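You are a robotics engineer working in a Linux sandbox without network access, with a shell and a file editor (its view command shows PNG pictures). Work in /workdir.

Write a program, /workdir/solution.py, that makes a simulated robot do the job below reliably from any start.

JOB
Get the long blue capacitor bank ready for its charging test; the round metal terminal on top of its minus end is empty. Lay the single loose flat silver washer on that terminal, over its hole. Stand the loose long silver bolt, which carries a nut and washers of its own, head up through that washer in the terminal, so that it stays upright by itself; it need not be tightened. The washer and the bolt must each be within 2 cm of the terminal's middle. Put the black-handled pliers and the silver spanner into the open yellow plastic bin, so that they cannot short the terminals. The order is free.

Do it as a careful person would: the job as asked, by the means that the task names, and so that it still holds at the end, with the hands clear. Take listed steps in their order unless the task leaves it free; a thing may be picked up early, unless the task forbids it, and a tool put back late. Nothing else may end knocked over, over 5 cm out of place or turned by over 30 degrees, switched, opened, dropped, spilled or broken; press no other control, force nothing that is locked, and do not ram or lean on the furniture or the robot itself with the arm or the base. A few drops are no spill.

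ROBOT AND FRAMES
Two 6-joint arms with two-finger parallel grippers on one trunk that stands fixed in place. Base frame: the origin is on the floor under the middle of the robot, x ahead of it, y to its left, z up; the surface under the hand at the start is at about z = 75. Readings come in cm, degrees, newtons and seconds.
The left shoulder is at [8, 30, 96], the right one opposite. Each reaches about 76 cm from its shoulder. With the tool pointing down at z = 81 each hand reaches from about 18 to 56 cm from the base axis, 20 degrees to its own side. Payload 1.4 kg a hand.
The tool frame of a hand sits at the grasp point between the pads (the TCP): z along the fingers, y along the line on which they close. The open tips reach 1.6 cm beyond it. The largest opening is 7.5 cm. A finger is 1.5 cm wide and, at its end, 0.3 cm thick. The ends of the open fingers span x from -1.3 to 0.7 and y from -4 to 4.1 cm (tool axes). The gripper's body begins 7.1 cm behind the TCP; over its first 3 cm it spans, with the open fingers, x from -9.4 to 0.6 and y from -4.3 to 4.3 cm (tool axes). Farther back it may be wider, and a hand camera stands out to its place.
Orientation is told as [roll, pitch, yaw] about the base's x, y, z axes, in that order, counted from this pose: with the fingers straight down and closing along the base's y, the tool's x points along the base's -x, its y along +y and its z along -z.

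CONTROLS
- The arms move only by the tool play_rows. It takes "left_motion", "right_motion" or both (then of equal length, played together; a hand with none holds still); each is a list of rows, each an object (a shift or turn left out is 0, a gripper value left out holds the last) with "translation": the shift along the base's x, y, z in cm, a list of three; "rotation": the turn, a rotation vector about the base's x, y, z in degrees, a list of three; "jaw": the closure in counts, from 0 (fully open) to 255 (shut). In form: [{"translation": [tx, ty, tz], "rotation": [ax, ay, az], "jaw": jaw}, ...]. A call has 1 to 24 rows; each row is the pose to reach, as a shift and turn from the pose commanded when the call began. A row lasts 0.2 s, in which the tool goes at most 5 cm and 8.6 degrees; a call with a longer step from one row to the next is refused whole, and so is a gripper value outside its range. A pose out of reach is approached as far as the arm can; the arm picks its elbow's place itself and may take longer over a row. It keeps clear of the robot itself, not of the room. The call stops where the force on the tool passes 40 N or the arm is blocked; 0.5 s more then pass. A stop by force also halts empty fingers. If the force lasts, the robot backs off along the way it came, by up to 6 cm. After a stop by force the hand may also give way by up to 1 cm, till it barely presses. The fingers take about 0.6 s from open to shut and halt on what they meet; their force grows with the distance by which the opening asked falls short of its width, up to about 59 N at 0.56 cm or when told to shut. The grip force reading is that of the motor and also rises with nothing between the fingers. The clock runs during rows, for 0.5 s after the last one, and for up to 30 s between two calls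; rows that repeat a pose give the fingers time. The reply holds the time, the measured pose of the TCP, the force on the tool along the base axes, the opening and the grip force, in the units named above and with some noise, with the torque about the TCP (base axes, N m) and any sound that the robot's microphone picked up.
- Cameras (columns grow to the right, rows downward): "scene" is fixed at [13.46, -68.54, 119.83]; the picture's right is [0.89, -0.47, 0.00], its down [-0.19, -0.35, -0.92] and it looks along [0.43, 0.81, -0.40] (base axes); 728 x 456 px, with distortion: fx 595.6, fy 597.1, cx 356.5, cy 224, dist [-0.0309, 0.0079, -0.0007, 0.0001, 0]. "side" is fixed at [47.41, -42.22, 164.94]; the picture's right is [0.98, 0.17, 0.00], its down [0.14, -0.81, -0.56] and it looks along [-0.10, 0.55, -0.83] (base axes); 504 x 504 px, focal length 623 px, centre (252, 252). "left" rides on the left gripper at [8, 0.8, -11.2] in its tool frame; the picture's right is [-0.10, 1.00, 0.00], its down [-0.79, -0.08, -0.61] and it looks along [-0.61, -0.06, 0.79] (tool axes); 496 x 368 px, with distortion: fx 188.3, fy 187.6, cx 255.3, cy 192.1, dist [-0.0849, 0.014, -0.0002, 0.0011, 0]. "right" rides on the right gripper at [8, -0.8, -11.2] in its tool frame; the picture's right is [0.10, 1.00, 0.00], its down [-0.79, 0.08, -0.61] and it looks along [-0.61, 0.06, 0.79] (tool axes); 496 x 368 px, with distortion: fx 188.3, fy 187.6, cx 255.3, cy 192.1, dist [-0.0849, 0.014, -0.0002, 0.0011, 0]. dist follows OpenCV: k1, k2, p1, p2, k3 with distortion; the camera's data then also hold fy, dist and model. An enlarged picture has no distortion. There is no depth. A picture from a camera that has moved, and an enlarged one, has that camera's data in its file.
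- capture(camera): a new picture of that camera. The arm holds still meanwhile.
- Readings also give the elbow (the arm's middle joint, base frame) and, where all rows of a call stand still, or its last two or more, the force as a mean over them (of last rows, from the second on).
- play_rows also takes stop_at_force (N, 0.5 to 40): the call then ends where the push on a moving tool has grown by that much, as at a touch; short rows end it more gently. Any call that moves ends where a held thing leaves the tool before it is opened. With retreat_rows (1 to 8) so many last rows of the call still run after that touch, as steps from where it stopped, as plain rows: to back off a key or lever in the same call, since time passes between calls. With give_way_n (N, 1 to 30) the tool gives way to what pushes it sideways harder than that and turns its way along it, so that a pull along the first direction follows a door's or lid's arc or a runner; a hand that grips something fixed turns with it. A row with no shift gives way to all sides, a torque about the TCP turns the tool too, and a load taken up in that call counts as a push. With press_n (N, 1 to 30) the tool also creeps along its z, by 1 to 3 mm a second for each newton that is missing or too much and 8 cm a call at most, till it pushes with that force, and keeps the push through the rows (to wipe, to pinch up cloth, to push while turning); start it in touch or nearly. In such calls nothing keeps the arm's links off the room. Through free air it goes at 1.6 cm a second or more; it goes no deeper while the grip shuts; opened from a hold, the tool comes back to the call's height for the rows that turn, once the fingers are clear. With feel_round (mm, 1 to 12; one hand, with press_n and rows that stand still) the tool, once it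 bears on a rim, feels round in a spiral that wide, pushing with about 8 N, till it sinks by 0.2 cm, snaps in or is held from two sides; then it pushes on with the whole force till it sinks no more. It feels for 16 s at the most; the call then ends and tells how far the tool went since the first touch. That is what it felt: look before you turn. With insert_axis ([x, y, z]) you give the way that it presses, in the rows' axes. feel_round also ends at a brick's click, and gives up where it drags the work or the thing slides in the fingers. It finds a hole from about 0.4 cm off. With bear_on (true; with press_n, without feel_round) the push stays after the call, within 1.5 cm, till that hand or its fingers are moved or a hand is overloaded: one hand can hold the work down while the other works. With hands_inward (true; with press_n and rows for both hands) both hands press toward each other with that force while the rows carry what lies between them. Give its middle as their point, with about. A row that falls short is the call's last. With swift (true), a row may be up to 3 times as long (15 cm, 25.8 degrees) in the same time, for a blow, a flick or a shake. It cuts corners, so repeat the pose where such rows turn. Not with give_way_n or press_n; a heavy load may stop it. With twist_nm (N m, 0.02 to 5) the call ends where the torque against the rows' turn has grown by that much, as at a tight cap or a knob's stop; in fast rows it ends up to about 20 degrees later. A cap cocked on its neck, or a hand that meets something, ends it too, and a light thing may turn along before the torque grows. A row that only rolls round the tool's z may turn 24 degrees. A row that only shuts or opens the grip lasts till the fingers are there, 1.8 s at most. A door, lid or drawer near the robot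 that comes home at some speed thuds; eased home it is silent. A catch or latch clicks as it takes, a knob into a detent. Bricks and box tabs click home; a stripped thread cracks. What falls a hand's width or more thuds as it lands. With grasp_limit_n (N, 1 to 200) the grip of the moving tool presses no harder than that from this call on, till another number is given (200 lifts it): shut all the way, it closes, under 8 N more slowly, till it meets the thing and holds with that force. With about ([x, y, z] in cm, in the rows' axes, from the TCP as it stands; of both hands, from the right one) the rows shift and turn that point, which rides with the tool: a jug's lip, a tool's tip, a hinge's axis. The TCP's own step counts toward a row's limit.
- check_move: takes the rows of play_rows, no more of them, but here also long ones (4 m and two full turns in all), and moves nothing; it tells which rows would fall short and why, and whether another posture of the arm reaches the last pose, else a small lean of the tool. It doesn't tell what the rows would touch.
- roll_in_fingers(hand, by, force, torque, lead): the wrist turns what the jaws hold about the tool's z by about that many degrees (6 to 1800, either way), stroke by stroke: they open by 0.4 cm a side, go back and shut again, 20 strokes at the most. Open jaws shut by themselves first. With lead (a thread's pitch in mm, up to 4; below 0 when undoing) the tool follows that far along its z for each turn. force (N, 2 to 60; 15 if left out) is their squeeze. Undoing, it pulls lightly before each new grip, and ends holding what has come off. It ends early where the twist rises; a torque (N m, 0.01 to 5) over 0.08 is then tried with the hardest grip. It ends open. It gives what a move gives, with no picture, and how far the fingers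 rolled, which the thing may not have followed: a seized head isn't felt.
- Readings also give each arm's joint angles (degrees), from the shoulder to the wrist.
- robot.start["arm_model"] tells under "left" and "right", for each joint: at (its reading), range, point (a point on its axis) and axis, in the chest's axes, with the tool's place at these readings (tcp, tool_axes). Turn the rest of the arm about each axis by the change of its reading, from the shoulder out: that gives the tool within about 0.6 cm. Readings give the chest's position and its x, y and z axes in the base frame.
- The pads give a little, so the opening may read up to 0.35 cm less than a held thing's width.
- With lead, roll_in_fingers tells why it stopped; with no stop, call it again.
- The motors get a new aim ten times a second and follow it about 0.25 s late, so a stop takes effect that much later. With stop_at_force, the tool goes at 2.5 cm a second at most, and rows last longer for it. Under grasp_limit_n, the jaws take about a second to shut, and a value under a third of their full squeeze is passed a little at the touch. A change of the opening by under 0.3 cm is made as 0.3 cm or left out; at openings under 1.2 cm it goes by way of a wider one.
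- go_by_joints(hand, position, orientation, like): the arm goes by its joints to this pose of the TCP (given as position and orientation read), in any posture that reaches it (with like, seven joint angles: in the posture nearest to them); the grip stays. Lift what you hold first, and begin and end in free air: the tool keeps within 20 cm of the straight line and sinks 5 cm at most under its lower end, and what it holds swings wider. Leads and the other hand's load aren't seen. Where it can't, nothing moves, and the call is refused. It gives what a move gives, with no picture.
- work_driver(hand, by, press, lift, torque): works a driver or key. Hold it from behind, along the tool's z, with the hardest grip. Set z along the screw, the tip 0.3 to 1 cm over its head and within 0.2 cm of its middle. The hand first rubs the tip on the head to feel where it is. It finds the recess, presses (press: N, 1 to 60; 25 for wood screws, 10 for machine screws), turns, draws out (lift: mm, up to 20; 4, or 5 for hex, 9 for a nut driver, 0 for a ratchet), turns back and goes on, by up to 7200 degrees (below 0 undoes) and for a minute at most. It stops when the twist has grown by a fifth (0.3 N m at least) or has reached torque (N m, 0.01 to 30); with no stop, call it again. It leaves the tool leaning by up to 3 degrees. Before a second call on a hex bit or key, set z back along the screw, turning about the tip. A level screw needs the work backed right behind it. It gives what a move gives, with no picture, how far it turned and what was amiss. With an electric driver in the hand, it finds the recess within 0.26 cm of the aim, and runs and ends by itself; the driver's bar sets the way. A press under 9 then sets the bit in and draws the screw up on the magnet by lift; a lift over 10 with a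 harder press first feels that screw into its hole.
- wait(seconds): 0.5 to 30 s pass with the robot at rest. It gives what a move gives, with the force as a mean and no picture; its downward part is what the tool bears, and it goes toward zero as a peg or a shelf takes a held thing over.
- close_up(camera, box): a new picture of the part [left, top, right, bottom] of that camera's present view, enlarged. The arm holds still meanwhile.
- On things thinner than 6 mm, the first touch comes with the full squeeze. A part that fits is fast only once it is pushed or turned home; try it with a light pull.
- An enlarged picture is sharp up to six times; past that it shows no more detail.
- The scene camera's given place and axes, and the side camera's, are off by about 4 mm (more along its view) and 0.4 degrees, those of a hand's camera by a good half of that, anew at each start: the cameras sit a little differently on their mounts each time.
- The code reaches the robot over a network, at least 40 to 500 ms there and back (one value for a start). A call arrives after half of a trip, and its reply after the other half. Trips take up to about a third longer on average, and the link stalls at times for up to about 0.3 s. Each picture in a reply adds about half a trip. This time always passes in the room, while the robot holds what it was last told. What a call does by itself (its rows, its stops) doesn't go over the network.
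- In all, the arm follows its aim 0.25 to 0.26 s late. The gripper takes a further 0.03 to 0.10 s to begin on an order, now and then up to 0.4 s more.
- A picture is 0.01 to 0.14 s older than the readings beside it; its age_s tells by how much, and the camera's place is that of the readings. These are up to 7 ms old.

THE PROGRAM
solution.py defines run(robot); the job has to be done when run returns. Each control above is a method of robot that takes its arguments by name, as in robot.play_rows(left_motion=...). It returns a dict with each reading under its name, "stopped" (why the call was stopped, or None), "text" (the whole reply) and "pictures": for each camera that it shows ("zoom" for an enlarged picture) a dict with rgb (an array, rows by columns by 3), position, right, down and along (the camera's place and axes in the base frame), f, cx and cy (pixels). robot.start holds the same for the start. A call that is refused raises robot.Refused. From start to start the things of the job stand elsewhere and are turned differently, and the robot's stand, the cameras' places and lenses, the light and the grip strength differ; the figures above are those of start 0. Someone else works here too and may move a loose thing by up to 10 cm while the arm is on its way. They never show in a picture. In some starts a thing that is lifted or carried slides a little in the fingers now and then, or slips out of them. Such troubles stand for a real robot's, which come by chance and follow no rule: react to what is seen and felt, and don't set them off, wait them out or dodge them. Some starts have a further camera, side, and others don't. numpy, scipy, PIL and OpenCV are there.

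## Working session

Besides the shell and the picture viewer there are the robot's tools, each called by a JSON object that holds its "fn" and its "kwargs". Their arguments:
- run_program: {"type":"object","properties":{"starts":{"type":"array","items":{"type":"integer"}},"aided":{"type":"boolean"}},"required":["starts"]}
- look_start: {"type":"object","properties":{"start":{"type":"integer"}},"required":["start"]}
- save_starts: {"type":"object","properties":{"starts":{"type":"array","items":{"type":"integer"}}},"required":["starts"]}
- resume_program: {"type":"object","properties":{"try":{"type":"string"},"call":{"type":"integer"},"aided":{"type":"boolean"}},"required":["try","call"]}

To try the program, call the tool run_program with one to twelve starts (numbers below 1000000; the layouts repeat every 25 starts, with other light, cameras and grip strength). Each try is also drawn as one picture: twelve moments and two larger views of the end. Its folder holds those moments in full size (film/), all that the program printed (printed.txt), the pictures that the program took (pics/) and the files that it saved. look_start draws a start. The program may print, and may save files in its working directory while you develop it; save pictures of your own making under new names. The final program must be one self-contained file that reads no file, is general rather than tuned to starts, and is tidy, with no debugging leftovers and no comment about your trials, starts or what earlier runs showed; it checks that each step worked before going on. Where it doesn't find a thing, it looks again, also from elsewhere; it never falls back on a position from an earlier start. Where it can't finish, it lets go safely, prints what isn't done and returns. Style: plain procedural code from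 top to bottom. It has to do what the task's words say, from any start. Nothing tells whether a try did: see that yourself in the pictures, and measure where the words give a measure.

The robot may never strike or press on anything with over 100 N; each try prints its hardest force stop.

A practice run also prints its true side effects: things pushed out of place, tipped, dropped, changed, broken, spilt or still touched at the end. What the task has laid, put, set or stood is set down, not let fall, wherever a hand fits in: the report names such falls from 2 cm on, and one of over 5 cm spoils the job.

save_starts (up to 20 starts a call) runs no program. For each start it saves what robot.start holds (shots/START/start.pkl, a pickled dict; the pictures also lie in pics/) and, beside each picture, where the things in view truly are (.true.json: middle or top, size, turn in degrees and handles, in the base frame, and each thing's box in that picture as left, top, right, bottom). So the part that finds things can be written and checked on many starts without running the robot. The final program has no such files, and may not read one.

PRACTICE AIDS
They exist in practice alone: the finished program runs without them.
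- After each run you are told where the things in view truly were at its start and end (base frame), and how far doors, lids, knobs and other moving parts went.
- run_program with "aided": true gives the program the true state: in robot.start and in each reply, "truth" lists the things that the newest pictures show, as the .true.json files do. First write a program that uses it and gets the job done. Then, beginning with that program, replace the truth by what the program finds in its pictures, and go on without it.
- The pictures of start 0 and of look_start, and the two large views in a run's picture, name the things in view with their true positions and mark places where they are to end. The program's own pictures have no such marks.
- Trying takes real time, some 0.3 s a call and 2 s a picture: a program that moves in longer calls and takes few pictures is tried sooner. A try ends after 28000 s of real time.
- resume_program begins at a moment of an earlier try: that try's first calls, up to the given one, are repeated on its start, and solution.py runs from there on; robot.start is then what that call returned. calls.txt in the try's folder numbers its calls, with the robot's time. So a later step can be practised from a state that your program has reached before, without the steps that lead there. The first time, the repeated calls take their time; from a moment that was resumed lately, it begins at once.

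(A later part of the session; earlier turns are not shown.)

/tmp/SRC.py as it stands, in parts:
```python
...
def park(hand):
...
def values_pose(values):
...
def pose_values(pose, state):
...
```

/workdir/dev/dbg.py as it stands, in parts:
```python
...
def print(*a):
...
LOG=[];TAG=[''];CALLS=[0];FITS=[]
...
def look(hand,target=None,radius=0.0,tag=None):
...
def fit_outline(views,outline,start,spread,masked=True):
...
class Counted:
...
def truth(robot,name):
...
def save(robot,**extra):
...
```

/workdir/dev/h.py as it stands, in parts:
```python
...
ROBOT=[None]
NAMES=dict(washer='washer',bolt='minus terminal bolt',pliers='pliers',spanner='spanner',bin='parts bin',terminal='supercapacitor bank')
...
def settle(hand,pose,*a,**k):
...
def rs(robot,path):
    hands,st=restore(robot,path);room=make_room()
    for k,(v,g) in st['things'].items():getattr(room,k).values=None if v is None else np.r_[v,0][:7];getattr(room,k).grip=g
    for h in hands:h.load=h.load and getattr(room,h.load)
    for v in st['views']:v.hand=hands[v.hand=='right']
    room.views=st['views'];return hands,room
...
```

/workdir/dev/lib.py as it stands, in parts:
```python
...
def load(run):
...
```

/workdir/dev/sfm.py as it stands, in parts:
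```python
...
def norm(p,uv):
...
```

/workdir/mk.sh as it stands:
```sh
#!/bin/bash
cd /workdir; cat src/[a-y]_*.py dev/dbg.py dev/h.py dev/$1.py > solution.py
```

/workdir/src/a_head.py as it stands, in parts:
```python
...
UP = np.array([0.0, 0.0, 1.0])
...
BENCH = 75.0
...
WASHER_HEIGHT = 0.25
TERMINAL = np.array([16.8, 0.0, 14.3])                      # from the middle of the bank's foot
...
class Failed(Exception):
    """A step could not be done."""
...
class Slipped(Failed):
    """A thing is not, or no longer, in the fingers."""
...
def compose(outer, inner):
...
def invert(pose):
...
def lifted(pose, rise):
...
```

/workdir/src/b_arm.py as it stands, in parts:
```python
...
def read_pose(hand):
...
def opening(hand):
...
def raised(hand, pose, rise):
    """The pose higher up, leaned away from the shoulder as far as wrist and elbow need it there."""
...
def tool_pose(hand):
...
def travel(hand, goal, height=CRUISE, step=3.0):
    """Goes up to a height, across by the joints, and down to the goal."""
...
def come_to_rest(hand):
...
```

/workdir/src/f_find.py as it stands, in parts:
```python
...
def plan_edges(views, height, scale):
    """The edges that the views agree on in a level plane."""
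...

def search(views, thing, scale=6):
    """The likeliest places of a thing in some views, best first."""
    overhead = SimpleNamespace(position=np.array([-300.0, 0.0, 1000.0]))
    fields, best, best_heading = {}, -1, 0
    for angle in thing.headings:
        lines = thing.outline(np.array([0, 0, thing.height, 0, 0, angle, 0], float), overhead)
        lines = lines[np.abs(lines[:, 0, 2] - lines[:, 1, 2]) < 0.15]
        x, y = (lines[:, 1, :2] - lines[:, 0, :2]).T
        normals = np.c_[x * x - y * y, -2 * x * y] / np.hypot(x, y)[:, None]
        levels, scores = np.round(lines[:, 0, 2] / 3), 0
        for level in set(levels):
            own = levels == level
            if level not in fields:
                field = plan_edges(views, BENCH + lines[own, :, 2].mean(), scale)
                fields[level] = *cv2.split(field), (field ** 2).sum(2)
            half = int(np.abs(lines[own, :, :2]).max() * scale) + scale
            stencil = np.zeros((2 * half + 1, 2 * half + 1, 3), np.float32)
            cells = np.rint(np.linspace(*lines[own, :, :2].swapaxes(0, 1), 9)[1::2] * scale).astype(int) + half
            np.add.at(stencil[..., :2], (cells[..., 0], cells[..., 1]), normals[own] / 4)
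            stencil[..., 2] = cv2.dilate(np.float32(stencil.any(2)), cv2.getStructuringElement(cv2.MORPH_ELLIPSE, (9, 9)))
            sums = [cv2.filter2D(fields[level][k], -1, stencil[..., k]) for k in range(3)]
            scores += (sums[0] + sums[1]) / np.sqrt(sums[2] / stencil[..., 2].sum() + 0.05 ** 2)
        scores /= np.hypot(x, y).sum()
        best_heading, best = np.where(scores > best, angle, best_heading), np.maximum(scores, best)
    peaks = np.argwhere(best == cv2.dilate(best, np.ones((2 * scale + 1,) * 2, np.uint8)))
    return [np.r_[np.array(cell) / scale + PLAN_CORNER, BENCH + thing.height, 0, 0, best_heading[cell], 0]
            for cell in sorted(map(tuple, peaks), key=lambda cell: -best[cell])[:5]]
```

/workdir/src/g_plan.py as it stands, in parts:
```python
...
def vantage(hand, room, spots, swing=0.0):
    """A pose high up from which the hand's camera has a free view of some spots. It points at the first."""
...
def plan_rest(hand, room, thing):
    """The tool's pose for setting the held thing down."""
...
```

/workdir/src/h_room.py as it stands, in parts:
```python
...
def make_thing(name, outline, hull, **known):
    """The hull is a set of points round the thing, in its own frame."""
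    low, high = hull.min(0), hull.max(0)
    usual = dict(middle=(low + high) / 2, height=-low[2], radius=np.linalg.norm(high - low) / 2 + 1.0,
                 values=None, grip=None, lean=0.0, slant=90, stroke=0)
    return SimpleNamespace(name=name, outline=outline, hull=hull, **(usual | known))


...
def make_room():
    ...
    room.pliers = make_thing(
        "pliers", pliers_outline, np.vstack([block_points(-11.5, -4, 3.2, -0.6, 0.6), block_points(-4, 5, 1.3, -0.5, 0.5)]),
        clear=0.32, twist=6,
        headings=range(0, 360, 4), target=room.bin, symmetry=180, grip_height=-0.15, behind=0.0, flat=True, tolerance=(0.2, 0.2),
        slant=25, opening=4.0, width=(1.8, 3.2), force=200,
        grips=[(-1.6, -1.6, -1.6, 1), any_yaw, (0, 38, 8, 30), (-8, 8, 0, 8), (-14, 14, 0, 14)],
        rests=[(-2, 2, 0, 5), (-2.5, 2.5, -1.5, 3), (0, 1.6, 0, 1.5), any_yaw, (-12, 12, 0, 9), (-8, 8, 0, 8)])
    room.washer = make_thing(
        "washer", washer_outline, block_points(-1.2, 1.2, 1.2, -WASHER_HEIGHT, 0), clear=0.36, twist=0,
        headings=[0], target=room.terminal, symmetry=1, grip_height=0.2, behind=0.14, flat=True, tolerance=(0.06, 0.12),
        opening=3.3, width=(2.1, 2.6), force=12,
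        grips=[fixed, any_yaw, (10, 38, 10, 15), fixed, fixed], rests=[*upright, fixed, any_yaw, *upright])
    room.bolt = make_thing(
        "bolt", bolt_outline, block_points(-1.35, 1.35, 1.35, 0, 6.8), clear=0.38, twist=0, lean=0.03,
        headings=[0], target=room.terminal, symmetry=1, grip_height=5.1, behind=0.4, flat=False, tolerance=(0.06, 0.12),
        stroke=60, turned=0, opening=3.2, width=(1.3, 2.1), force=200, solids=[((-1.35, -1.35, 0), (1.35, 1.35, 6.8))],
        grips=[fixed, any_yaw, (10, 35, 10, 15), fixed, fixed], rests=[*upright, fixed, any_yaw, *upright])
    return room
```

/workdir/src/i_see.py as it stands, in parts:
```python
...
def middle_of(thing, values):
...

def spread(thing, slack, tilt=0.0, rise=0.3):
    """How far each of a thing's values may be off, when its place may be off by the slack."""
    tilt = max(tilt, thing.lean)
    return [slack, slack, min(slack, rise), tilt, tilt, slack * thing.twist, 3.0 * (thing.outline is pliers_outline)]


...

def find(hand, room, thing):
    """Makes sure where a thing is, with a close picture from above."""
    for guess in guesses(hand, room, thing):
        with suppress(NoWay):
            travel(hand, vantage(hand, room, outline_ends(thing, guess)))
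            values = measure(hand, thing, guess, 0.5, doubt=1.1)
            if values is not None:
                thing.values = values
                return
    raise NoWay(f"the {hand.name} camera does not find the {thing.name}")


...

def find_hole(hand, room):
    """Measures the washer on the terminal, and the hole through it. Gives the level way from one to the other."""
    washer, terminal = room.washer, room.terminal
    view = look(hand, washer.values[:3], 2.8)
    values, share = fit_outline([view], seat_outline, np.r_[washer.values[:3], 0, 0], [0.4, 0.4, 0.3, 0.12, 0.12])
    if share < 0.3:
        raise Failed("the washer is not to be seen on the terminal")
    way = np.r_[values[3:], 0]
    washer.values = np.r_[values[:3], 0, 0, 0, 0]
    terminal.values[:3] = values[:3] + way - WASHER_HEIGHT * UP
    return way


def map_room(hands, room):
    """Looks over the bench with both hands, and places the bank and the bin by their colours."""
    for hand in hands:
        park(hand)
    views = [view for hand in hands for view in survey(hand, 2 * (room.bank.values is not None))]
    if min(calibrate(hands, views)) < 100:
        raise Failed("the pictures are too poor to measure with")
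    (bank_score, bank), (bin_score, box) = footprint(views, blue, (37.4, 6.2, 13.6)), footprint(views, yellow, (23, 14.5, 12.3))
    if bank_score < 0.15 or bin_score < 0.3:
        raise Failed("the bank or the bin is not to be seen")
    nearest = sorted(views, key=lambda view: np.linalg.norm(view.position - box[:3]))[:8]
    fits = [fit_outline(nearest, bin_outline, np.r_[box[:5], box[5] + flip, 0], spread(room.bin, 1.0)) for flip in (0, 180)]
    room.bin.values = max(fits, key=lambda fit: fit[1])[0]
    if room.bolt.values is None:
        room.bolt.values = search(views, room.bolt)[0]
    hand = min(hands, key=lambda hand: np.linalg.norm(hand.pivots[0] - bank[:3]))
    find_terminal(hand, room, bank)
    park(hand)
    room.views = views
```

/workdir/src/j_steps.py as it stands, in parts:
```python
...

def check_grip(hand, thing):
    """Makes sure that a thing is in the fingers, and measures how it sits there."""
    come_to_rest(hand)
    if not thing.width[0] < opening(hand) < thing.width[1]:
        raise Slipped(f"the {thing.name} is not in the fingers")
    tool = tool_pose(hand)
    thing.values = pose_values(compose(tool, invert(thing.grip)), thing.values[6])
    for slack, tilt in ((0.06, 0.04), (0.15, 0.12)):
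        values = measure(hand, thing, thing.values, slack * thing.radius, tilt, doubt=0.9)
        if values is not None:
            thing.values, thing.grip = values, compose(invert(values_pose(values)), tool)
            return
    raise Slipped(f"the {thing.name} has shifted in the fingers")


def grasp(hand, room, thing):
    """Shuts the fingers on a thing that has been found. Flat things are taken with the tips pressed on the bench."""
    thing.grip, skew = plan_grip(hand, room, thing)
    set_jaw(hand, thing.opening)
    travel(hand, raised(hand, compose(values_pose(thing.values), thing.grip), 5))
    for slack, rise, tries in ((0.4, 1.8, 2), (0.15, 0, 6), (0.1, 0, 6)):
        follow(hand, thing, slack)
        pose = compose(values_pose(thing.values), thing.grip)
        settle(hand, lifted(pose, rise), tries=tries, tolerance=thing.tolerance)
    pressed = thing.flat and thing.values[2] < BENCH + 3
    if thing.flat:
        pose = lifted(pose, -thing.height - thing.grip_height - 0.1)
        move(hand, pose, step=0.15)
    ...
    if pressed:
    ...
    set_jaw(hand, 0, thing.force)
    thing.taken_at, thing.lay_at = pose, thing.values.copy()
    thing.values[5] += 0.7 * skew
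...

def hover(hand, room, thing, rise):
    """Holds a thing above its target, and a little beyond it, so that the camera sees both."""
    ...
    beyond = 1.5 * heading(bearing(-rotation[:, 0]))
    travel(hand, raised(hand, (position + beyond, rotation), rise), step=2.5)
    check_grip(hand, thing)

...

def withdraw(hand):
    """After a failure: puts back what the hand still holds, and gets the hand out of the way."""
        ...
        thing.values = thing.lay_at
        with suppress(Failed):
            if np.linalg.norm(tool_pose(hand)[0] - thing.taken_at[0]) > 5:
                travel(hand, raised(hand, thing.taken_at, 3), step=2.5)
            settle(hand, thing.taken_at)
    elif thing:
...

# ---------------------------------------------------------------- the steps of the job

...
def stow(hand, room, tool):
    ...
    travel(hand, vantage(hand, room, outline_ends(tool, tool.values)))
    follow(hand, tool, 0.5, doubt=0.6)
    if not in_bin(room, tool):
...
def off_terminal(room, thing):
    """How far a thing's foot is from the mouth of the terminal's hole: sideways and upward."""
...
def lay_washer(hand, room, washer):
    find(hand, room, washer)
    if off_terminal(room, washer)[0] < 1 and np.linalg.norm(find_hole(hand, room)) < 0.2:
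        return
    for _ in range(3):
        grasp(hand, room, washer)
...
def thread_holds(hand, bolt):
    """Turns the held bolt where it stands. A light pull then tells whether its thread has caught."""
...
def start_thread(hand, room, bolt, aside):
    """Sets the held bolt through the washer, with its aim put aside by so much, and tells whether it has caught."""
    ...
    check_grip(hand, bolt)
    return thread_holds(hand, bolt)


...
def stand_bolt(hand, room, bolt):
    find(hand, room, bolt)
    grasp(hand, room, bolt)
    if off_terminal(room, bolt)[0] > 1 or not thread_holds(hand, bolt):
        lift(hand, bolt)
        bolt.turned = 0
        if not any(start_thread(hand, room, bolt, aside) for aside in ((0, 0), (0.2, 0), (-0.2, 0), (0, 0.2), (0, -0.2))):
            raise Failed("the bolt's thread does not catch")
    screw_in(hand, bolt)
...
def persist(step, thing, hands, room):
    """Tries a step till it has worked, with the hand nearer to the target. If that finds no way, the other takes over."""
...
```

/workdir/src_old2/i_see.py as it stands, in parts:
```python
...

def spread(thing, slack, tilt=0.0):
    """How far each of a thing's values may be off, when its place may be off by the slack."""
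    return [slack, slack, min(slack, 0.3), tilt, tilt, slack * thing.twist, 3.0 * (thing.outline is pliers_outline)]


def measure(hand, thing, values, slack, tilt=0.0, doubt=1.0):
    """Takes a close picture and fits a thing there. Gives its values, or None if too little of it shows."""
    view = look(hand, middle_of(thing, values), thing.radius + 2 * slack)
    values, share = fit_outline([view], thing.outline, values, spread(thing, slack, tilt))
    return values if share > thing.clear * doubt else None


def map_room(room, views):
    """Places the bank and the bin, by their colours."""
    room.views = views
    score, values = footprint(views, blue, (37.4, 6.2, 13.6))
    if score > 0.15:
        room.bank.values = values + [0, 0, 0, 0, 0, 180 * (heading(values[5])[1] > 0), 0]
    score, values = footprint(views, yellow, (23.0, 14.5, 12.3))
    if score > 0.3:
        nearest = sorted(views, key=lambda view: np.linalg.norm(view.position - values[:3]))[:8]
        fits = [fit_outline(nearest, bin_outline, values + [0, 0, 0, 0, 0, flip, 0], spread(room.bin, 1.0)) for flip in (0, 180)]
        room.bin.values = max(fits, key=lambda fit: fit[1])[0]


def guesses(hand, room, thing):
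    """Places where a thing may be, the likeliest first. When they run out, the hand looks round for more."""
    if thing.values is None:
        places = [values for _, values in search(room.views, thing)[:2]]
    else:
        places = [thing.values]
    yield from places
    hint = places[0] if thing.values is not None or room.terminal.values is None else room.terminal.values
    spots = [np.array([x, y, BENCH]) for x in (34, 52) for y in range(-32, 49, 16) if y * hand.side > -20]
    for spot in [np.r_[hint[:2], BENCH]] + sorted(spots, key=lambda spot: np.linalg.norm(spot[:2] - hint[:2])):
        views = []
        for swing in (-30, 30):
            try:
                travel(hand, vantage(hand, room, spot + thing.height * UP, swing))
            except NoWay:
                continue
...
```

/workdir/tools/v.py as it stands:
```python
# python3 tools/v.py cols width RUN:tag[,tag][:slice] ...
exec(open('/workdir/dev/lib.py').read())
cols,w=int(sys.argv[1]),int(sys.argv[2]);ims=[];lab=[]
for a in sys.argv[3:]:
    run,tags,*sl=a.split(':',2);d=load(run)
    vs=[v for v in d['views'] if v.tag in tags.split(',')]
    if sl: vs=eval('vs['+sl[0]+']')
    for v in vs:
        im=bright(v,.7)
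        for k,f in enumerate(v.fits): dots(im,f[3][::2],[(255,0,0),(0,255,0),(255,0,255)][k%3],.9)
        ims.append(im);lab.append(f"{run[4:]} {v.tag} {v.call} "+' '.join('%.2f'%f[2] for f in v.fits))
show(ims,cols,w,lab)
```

View /workdir/pics/m.png

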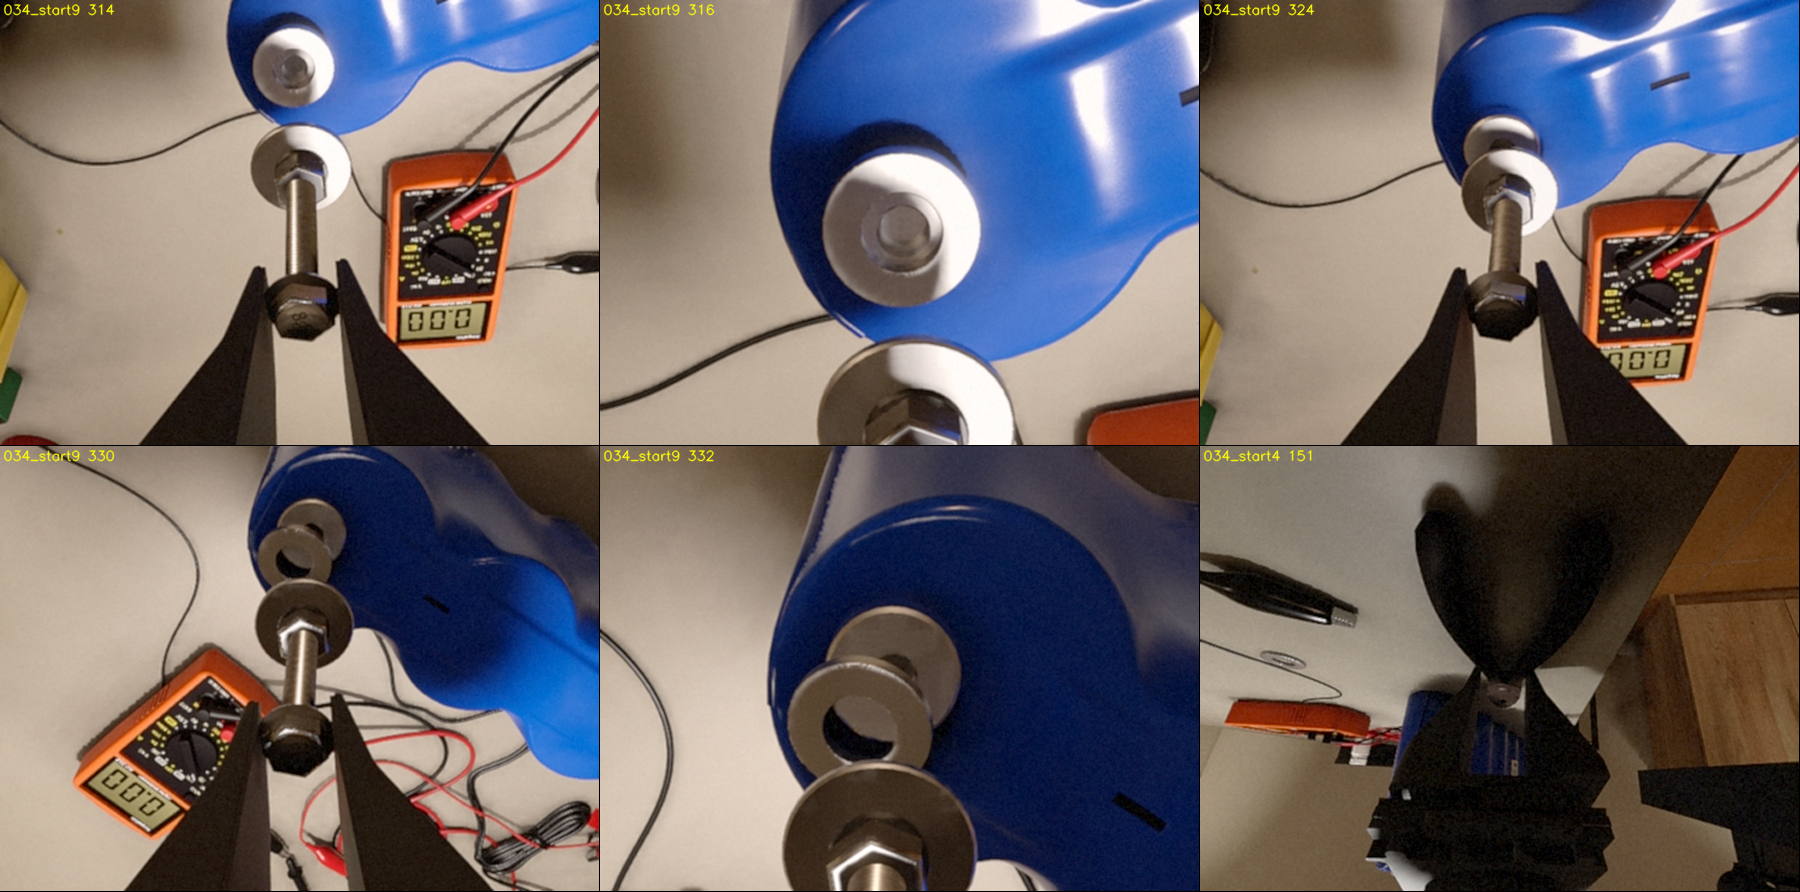

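```bash
cd /workdir; python3 - <<'E'
def sub(f,a,b,n=1):
    s=open(f).read();assert s.count(a)>=1,(f,a);open(f,'w').write(s.replace(a,b) if n==0 else s.replace(a,b,n))
def between(f,a,b,new):
    s=open(f).read();i=s.index(a);j=s.index(b,i);open(f,'w').write(s[:i]+new+s[j:])
# seeing
between('src/i_see.py','def spread(','def find(hand','''def spread(thing, slack, tilt=0.0):
    """How far each of a thing's values may be off, when its place may be off by the slack."""
    return [slack, slack, min(slack, 0.3), tilt, tilt, slack * thing.twist, 3.0 * (thing.outline is pliers_outline)]


def measure(hand, thing, values, slack, doubt=1.0):
    """Takes a close picture and fits a thing there. Gives its values, or None if too little of it shows."""
    view = look(hand, middle_of(thing, values), thing.radius + 2 * slack)
    starts = [np.r_[values[:6], face] for face in (0, 1)] if thing.outline is spanner_outline else [values]
    tilt = thing.lean[int(values[2] > BENCH + 3)]
    fits = [fit_outline([view], thing.outline, start, spread(thing, slack, tilt)) for start in starts]
    found, share = max(fits, key=lambda fit: fit[1])
    return found if share > thing.clear * doubt and abs(found[2] - values[2]) < 1.2 else None


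def follow(hand, thing, slack, doubt=None):
    """Measures a thing again, near where it was."""
    values = measure(hand, thing, thing.values, slack, doubt or 0.55 + 0.7 * slack)
    if values is None:
        raise Failed(f"the {thing.name} cannot be seen in the expected place")
    thing.values = values


def look_round(hand, room, thing, spot):
    """Pictures of the surroundings of a spot, from two sides."""
    views = []
    for swing in (-30, 30):
        with suppress(NoWay):
            travel(hand, vantage(hand, room, spot[None], swing))
            views.append(look(hand, spot, 13 + thing.radius))
    return views


def guesses(hand, room, thing):
    """Places where a thing may be, the likeliest first. When they run out, the hand looks round for more."""
    mouth = room.terminal.values[:3]
    if thing.values is not None:
        yield thing.values
    if thing.taken_from is None:
        yield from search(room.views, thing, BENCH)[:2]
    elif thing.target is room.terminal:
        yield np.r_[mouth + thing.height * UP, 0, 0, 0, 0]
        yield from search(look_round(hand, room, thing, mouth), thing, mouth[2] - 0.45)[:2]
    hint = mouth[:2] if thing.values is None else thing.values[:2]
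    spots = [np.array([x, y]) for x in (34, 52) for y in range(-32, 49, 16) if y * hand.side > -20]
    for spot in [hint] + sorted(spots, key=lambda spot: np.linalg.norm(spot - hint)):
        yield from search(look_round(hand, room, thing, np.r_[spot, BENCH + thing.height]), thing, BENCH)[:2]


''')
sub('src/i_see.py','measure(hand, thing, guess, 0.5, doubt=1.1)','measure(hand, thing, guess, 0.5, 1.1)')
sub('src/i_see.py','search(views, room.bolt)[0]','search(views, room.bolt, BENCH)[0]')
between('src/i_see.py','def find_hole(','def map_room','''def find_hole(hand, room):
    """Measures the washer on the terminal, and the hole through it. Gives the level way from one to the other."""
    washer, terminal = room.washer, room.terminal
    view = look(hand, washer.values[:3], 2.8)
    values, share = fit_outline([view], seat_outline, np.r_[washer.values[:3], 0, 0], [0.4, 0.4, 0.3, 0.12, 0.12])
    way = np.r_[values[3:], 0]
    mouth = values[:3] + way - WASHER_HEIGHT * UP
    if share < 0.3 or np.linalg.norm((mouth - terminal.values[:3])[:2]) > 0.7:
        raise Failed("the terminal's hole is not to be seen through the washer")
    washer.values, terminal.values[:3] = np.r_[values[:3], 0, 0, 0, 0], mouth
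    return way


''')
sub('src/f_find.py','''def search(views, thing, scale=6):
    """The likeliest places of a thing in some views, best first."""
''','''def search(views, thing, floor, scale=6):
    """The likeliest places, best first, of a thing that rests at the height of a floor."""
    if not views:
        return []
''')
sub('src/f_find.py','plan_edges(views, BENCH + lines','plan_edges(views, floor + lines')
sub('src/f_find.py','PLAN_CORNER, BENCH + thing.height','PLAN_CORNER, floor + thing.height')
sub('src/h_room.py','values=None, grip=None, lean=0.0,','values=None, grip=None, taken_from=None, lean=(0, 0),')
sub('src/h_room.py','lean=0.03,','lean=(0.03, 0.03),')
sub('src/h_room.py','clear=0.36, twist=0,','clear=0.36, twist=0, lean=(0, 0.12),')
# steps
between('src/j_steps.py','def check_grip(','def grasp(','''def check_grip(hand, thing):
    """Makes sure that a thing is in the fingers, and measures how it sits there."""
    come_to_rest(hand)
    if not thing.width[0] < opening(hand) < thing.width[1]:
        raise Slipped(f"the {thing.name} missed the fingers or slipped out")
    tool = tool_pose(hand)
    thing.values = pose_values(compose(tool, invert(thing.grip)), thing.values[6])
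    view = look(hand, middle_of(thing, thing.values), 1.2 * thing.radius)
    fits = [fit_outline([view], thing.outline, thing.values, spread(thing, slack * thing.radius, tilt))
            for slack, tilt in ((0.06, 0.04), (0.15, 0.12))]
    values, share = fits[int(fits[1][1] > fits[0][1] + 0.04)]
    if share < 0.65 * thing.clear:
        raise Slipped(f"the {thing.name} shifted in the fingers")
    thing.values, thing.grip = values, compose(invert(values_pose(values)), tool)


''')
sub('src/j_steps.py','thing.taken_at, thing.lay_at = pose, thing.values.copy()','thing.taken_at, thing.taken_from = pose, thing.values.copy()')
sub('src/j_steps.py','''    travel(hand, raised(hand, (position + beyond, rotation), rise), step=2.5)
''','''    carry(hand, raised(hand, (position + beyond, rotation), rise))
''')
sub('src/j_steps.py','''def hover(''','''def carry(hand, pose):
    """Takes a load to a pose, no higher than it must go to pass over the bank."""
    travel(hand, pose, BENCH + TERMINAL[2] + 5.5 + hand.load.height + hand.load.grip_height, step=2.5)


def hover(''')
between('src/j_steps.py','def withdraw(','# ---------------------------------------------------------------- the steps','''def put_back(hand, thing):
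    """Sets the held thing down as it was found, however it now sits in the fingers."""
    place = values_pose(thing.taken_from)
    if np.linalg.norm(tool_pose(hand)[0] - thing.taken_at[0]) > 5:
        carry(hand, raised(hand, compose(place, thing.grip), 3))
    for rise in (1.0, 0.0, -0.2):
        with suppress(Slipped):
            check_grip(hand, thing)
        settle(hand, lifted(compose(place, thing.grip), rise), invert(thing.grip)[0], tries=2)
    thing.values = thing.taken_from


def withdraw(hand):
    """After a failure: puts back what the hand still holds, and gets the hand out of the way."""
    thing = hand.load
    if thing and opening(hand) > 0.4:
        with suppress(Failed):
            put_back(hand, thing)
    elif thing:
        below = compose(tool_pose(hand), invert(thing.grip))[0][:2]
        thing.values = np.r_[below, BENCH + thing.height, 0, 0, thing.values[5:]]
    for action in (let_go, park):
        with suppress(Failed):
            action(hand)


''')
sub('src/j_steps.py','''    if off_terminal(room, washer)[0] < 1 and np.linalg.norm(find_hole(hand, room)) < 0.2:
        return
''','''    with suppress(Failed):
        if off_terminal(room, washer)[0] < 0.7 and np.linalg.norm(find_hole(hand, room)) < 0.2:
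            return
''')
sub('src/j_steps.py','''    find_hole(hand, room)
    position, rotation = plan_rest(hand, room, bolt)
''','''    if np.linalg.norm(find_hole(hand, room)) > 0.35:
        raise Failed("the washer has moved off the hole")
    position, rotation = plan_rest(hand, room, bolt)
''')
sub('src/j_steps.py','''    return thread_holds(hand, bolt)
''','''    return off_terminal(room, bolt)[0] < 0.45 and np.hypot(*bolt.values[3:5]) < 0.08 and thread_holds(hand, bolt)
''')
sub('src/j_steps.py','''    find(hand, room, bolt)
    grasp(hand, room, bolt)
''','''    find(hand, room, bolt)
    if bolt.taken_from is not None and off_terminal(room, bolt)[0] > 1:
        lay_washer(hand, room, room.washer)
        find(hand, room, bolt)
    grasp(hand, room, bolt)
''')
sub('src/j_steps.py','''        if not any(start_thread(hand, room, bolt, aside) for aside in ((0, 0), (0.2, 0), (-0.2, 0), (0, 0.2), (0, -0.2))):
''','''        asides = [(0, 0), (0, 0), (0.2, 0), (-0.2, 0), (0, 0.2), (0, -0.2)]
        if not any(start_thread(hand, room, bolt, aside) for aside in asides):
''')
sub('src/j_steps.py','follow(hand, tool, 0.5, doubt=0.6)','follow(hand, tool, 0.5, 0.6)')
# dev
open('dev/h.py','a').write('''_check=check_grip
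def check_grip(hand,thing):
    TAG[0]=thing.name;n=len(LOG)
    try:_check(hand,thing)
    finally:
        t=truth(ROBOT[0],NAMES[thing.name]);TAG[0]=''
        print(' ',CALLS[0],thing.name,'held',*(['%.2f'%f[2] for f in LOG[-1].fits] if len(LOG)>n else []),thing.values,'w',opening(hand),'in',invert(thing.grip)[0],*((t['centre'],t['tilt']) if t else()))
''')
sub('dev/h.py',"getattr(room,k).grip=g","getattr(room,k).grip=g;getattr(room,k).taken_from=None if g is None else v.copy()")
E
cat > dev/k2.py <<'E'
def go(robot):
    hands,room=rs(robot,'/workdir/runs/031_start7/pliers.pkl');L,R=hands;W=room.washer;CALLS[0]=335
    for h in hands:h.aim=read_pose(h)
    W.taken_from=np.r_[53,0,75.25,0,0,0,0];W.values=np.r_[46,8.5,75.25,0,0,0,0]
    park(L)
    print(persist(lay_washer,W,hands,room))
def run(robot):
    robot=Counted(robot);ROBOT[0]=robot
    try:go(robot)
    finally:save(robot)
E
./mk.sh k2
```

```text
(no output)
```

{"fn": "resume_program", "kwargs": {"try": "031_start7", "call": 335, "aided": true}}

```text
start 7: the program ran to its end; ended at 686 s after 173 calls; force stops 0; side effects: none; picture: runs/035_start7/film.png
truly, at the start (base frame, cm): washer middle [53.0, 0.0, 75.1], turned -90.0 degrees; supercapacitor bank middle [43.5, 24.9, 82.1], turned -82.0 degrees; minus terminal bolt middle [34.0, 15.0, 78.4], turned -90.0 degrees; pliers middle [38.8, 0.1, 75.6], turned 81.0 degrees; parts bin middle [56.2, -19.5, 81.2], turned -90.0 degrees; spanner middle [37.9, -20.6, 75.4], turned -88.0 degrees; plus terminal washer middle [41.3, 40.6, 89.4], slid to -0.0 (shut 0.0, open 2.7); plus terminal nut middle [41.3, 40.6, 90.0], turned to 90.0 degrees (shut 0.0, open 7862.0); plus terminal bolt middle [41.3, 40.6, 91.1],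 turned -82.0 degrees; minus terminal nut middle [34.0, 15.0, 76.5], turned to 90.0 degrees (shut 0.0, open 12470.0); marker pen middle [47.0, -44.0, 75.9], turned 7.0 degrees; minus terminal washer middle [34.0, 15.0, 75.8], slid to -0.02 (shut 0.0, open 4.3); glass fuse middle [57.0, -33.5, 75.3], turned -65.0 degrees; adapter plus wire middle [51.4, 34.0, 75.4]; pen middle [45.0, -51.0, 75.5], turned -6.0 degrees; ceramic fuse middle [61.0, -34.7, 75.3], turned -105.0 degrees
truly, at the end (base frame, cm): washer middle [45.4, 8.6, 89.4], turned -178.0 degrees; supercapacitor bank middle [43.5, 24.9, 82.1], turned -82.0 degrees; minus terminal bolt middle [34.0, 15.0, 78.4], turned -90.0 degrees; pliers middle [55.9, -19.5, 76.4], turned 1.0 degrees; parts bin middle [56.2, -19.5, 81.2], turned -90.0 degrees; spanner middle [56.5, -20.8, 75.8], turned -179.0 degrees; plus terminal bolt middle [41.3, 40.6, 91.1], turned -82.0 degrees; plus terminal nut middle [41.3, 40.6, 90.0], turned to 90.0 degrees (shut 0.0, open 7862.0); plus terminal washer middle [41.3, 40.6, 89.4], slid to -0.0 (shut 0.0, open 2.7); minus terminal nut middle [34.0, 15.0, 76.5], turned to 90.0 degrees (shut 0.0, open 12470.0); minus terminal washer middle [34.0, 15.0, 75.8], slid to -0.02 (shut 0.0, open 4.3); marker pen middle [47.0, -44.0, 75.9], turned 7.0 degrees; adapter plus wire middle [51.4, 34.0, 75.4]; fan rotor middle [34.6, 62.8, 85.8], turned to -0.0 degrees (shut 0.0, open 360.0); adapter plus wire middle [50.5, 42.3, 75.5]; pen middle [45.0, -51.0, 75.5], turned -6.0 degrees
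truly, parts that move: plus terminal washer slides from 0 (shut) to 27 (open) mm: -0 at the start, -0 to -0 on the way, -0 at the end; plus terminal nut turns from 0 (shut) to 7862 (open) degrees: 90 at the start, 90 to 90 on the way, 90 at the end; minus terminal nut turns from 0 (shut) to 12470 (open) degrees: 90 at the start, 90 to 90 on the way, 90 at the end; minus terminal washer slides from 0 (shut) to 43 (open) mm: -0.2 at the start, -0.2 to -0.2 on the way, -0.2 at the end; fan rotor turns from 0 (shut) to 360 (open) degrees: -0 at the start, -0 to -0 on the way, -0 at the end; black alligator clip lever turns from 0 (shut) to 38 (open) degrees: -0 at the start, -0 to -0 on the way, -0 at the end; pliers handle turns from 0 (shut) to 34 (open) degrees: -0 at the start, -0 to -0 on the way, -0 at the end; multimeter range dial turns from 0 (shut) to 180 (open) degrees: 54 at the start, 54 to 54 on the way, 54 at the end
Setback with the washer: the washer is not over the hole.
```

```bash
cd /workdir; grep -v "settle" runs/035_start7/log.txt | cut -c1-190 | head -50
```

```text
  340 washer MISS 0.02 [46.25  8.37 75.32  0.    0.    0.    0.  ] d [ 0.25 -0.13  0.07  0.  ] w 7.49 tip [40.53 10.9  99.47] [43.9, 9.2, 89.2] 174.0 13
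  343 washer MISS 0.29 [46.03  8.27 89.39 -0.55  0.33  0.    0.  ] d [ 0.26 -0.13 -0.19  0.  ] w 7.49 tip [42.67  9.81 99.47] [43.9, 9.2, 89.2] 174.0 13
  352 washer ok   0.63 [43.99  9.33 89.29 -0.16  0.1   0.    0.  ] d [-0.01  0.17  0.17  0.  ] w 7.49 tip [41.32 10.3  98.78] [43.9, 9.2, 89.2] 174.0 13
  plan [  0.  -35.1  15.1   0.    0.    0.    0.    0.    5.7   0.    0. ] 1.3
  356 washer ok   0.68 [43.91  9.37 89.29 -0.17  0.1   0.    0.  ] d [-0.08  0.04 -0.    0.  ] w 3.31 tip [43.4   9.5  94.09] [43.9, 9.2, 89.2] 174.0 13
  361 washer ok   0.55 [43.89  9.32 89.22 -0.21  0.1   0.    0.  ] d [-0.02 -0.05 -0.07  0.  ] w 3.31 tip [43.36  9.48 91.16] [43.9, 9.2, 89.2] 174.0 13
  370 washer ok   0.50 [43.87  9.24 89.2  -0.2   0.11  0.    0.  ] d [-0.02 -0.08 -0.02  0.  ] w 3.31 tip [43.44  9.39 89.15] [43.9, 9.2, 89.2] 174.0 13
  384 washer held 0.53 0.52 [43.78  9.09 89.2  -0.21  0.09 -0.    0.  ] w 2.32 in [-0.2   0.04  1.36] [43.8, 9.0, 89.2] 13
  388 washer held 0.49 0.49 [43.74  9.22 91.92 -0.19  0.08  0.01  0.  ] w 2.32 in [-0.22  0.03  1.39] [43.7, 9.1, 92.0] 12
  plan [0.  0.  0.  9.6 0.  0. ] 1.2
  392 washer held 0.61 0.61 [46.63  7.38 92.17 -0.01  0.02  9.18  0.  ] w 2.32 in [-0.22  0.05  1.49] [46.4, 7.2, 92.3] 1
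  394 terminal ok   0.68 [46.    8.58 89.18  0.    0.    0.    0.  ] d [ 0.22  0.18 -0.15  0.  ] w 2.32 tip [46.03  7.62 91.86] [43.5, 24.9, 82.1] -82.0 0
  plan [0.  0.  0.  8.9 0.  0. ] 1.8
  404 seat 0.47 [45.54  8.72 89.42 -0.02 -0.06] [45.4, 8.6, 89.4]
  408 seat 0.46 [45.45  8.68 89.55  0.42 -0.23] [45.4, 8.6, 89.4]
Setback with the washer: the washer is not over the hole.
matches [821, 695]
  503 washer ok   0.58 [45.55  8.51 89.32 -0.13  0.09  0.    0.  ] d [ 0.1  -0.17 -0.23  0.  ] w 7.5 tip [42.43  9.94 99.26] [45.4, 8.6, 89.4] -178.0 0
  505 seat 0.55 [45.44  8.59 89.44 -0.04  0.05] [45.4, 8.6, 89.4]
True
```

```bash
cd /workdir; grep -A5 "^  394" runs/035_start7/log.txt | cut -c1-160; python3 tools/v.py 4 470 035_start7:seat 035_start7:terminal 034_start9:seat 034_start4:seat::3
```

```text
  394 terminal ok   0.68 [46.    8.58 89.18  0.    0.    0.    0.  ] d [ 0.22  0.18 -0.15  0.  ] w 2.32 tip [46.03  7.62 91.86] [43.5, 24.9, 82.1] -82.0 0
  plan [0.  0.  0.  8.9 0.  0. ] 1.8
     settle 7 [ 0.5  -0.1   0.27]
  404 seat 0.47 [45.54  8.72 89.42 -0.02 -0.06] [45.4, 8.6, 89.4]
  408 seat 0.46 [45.45  8.68 89.55  0.42 -0.23] [45.4, 8.6, 89.4]
Setback with the washer: the washer is not over the hole.
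```

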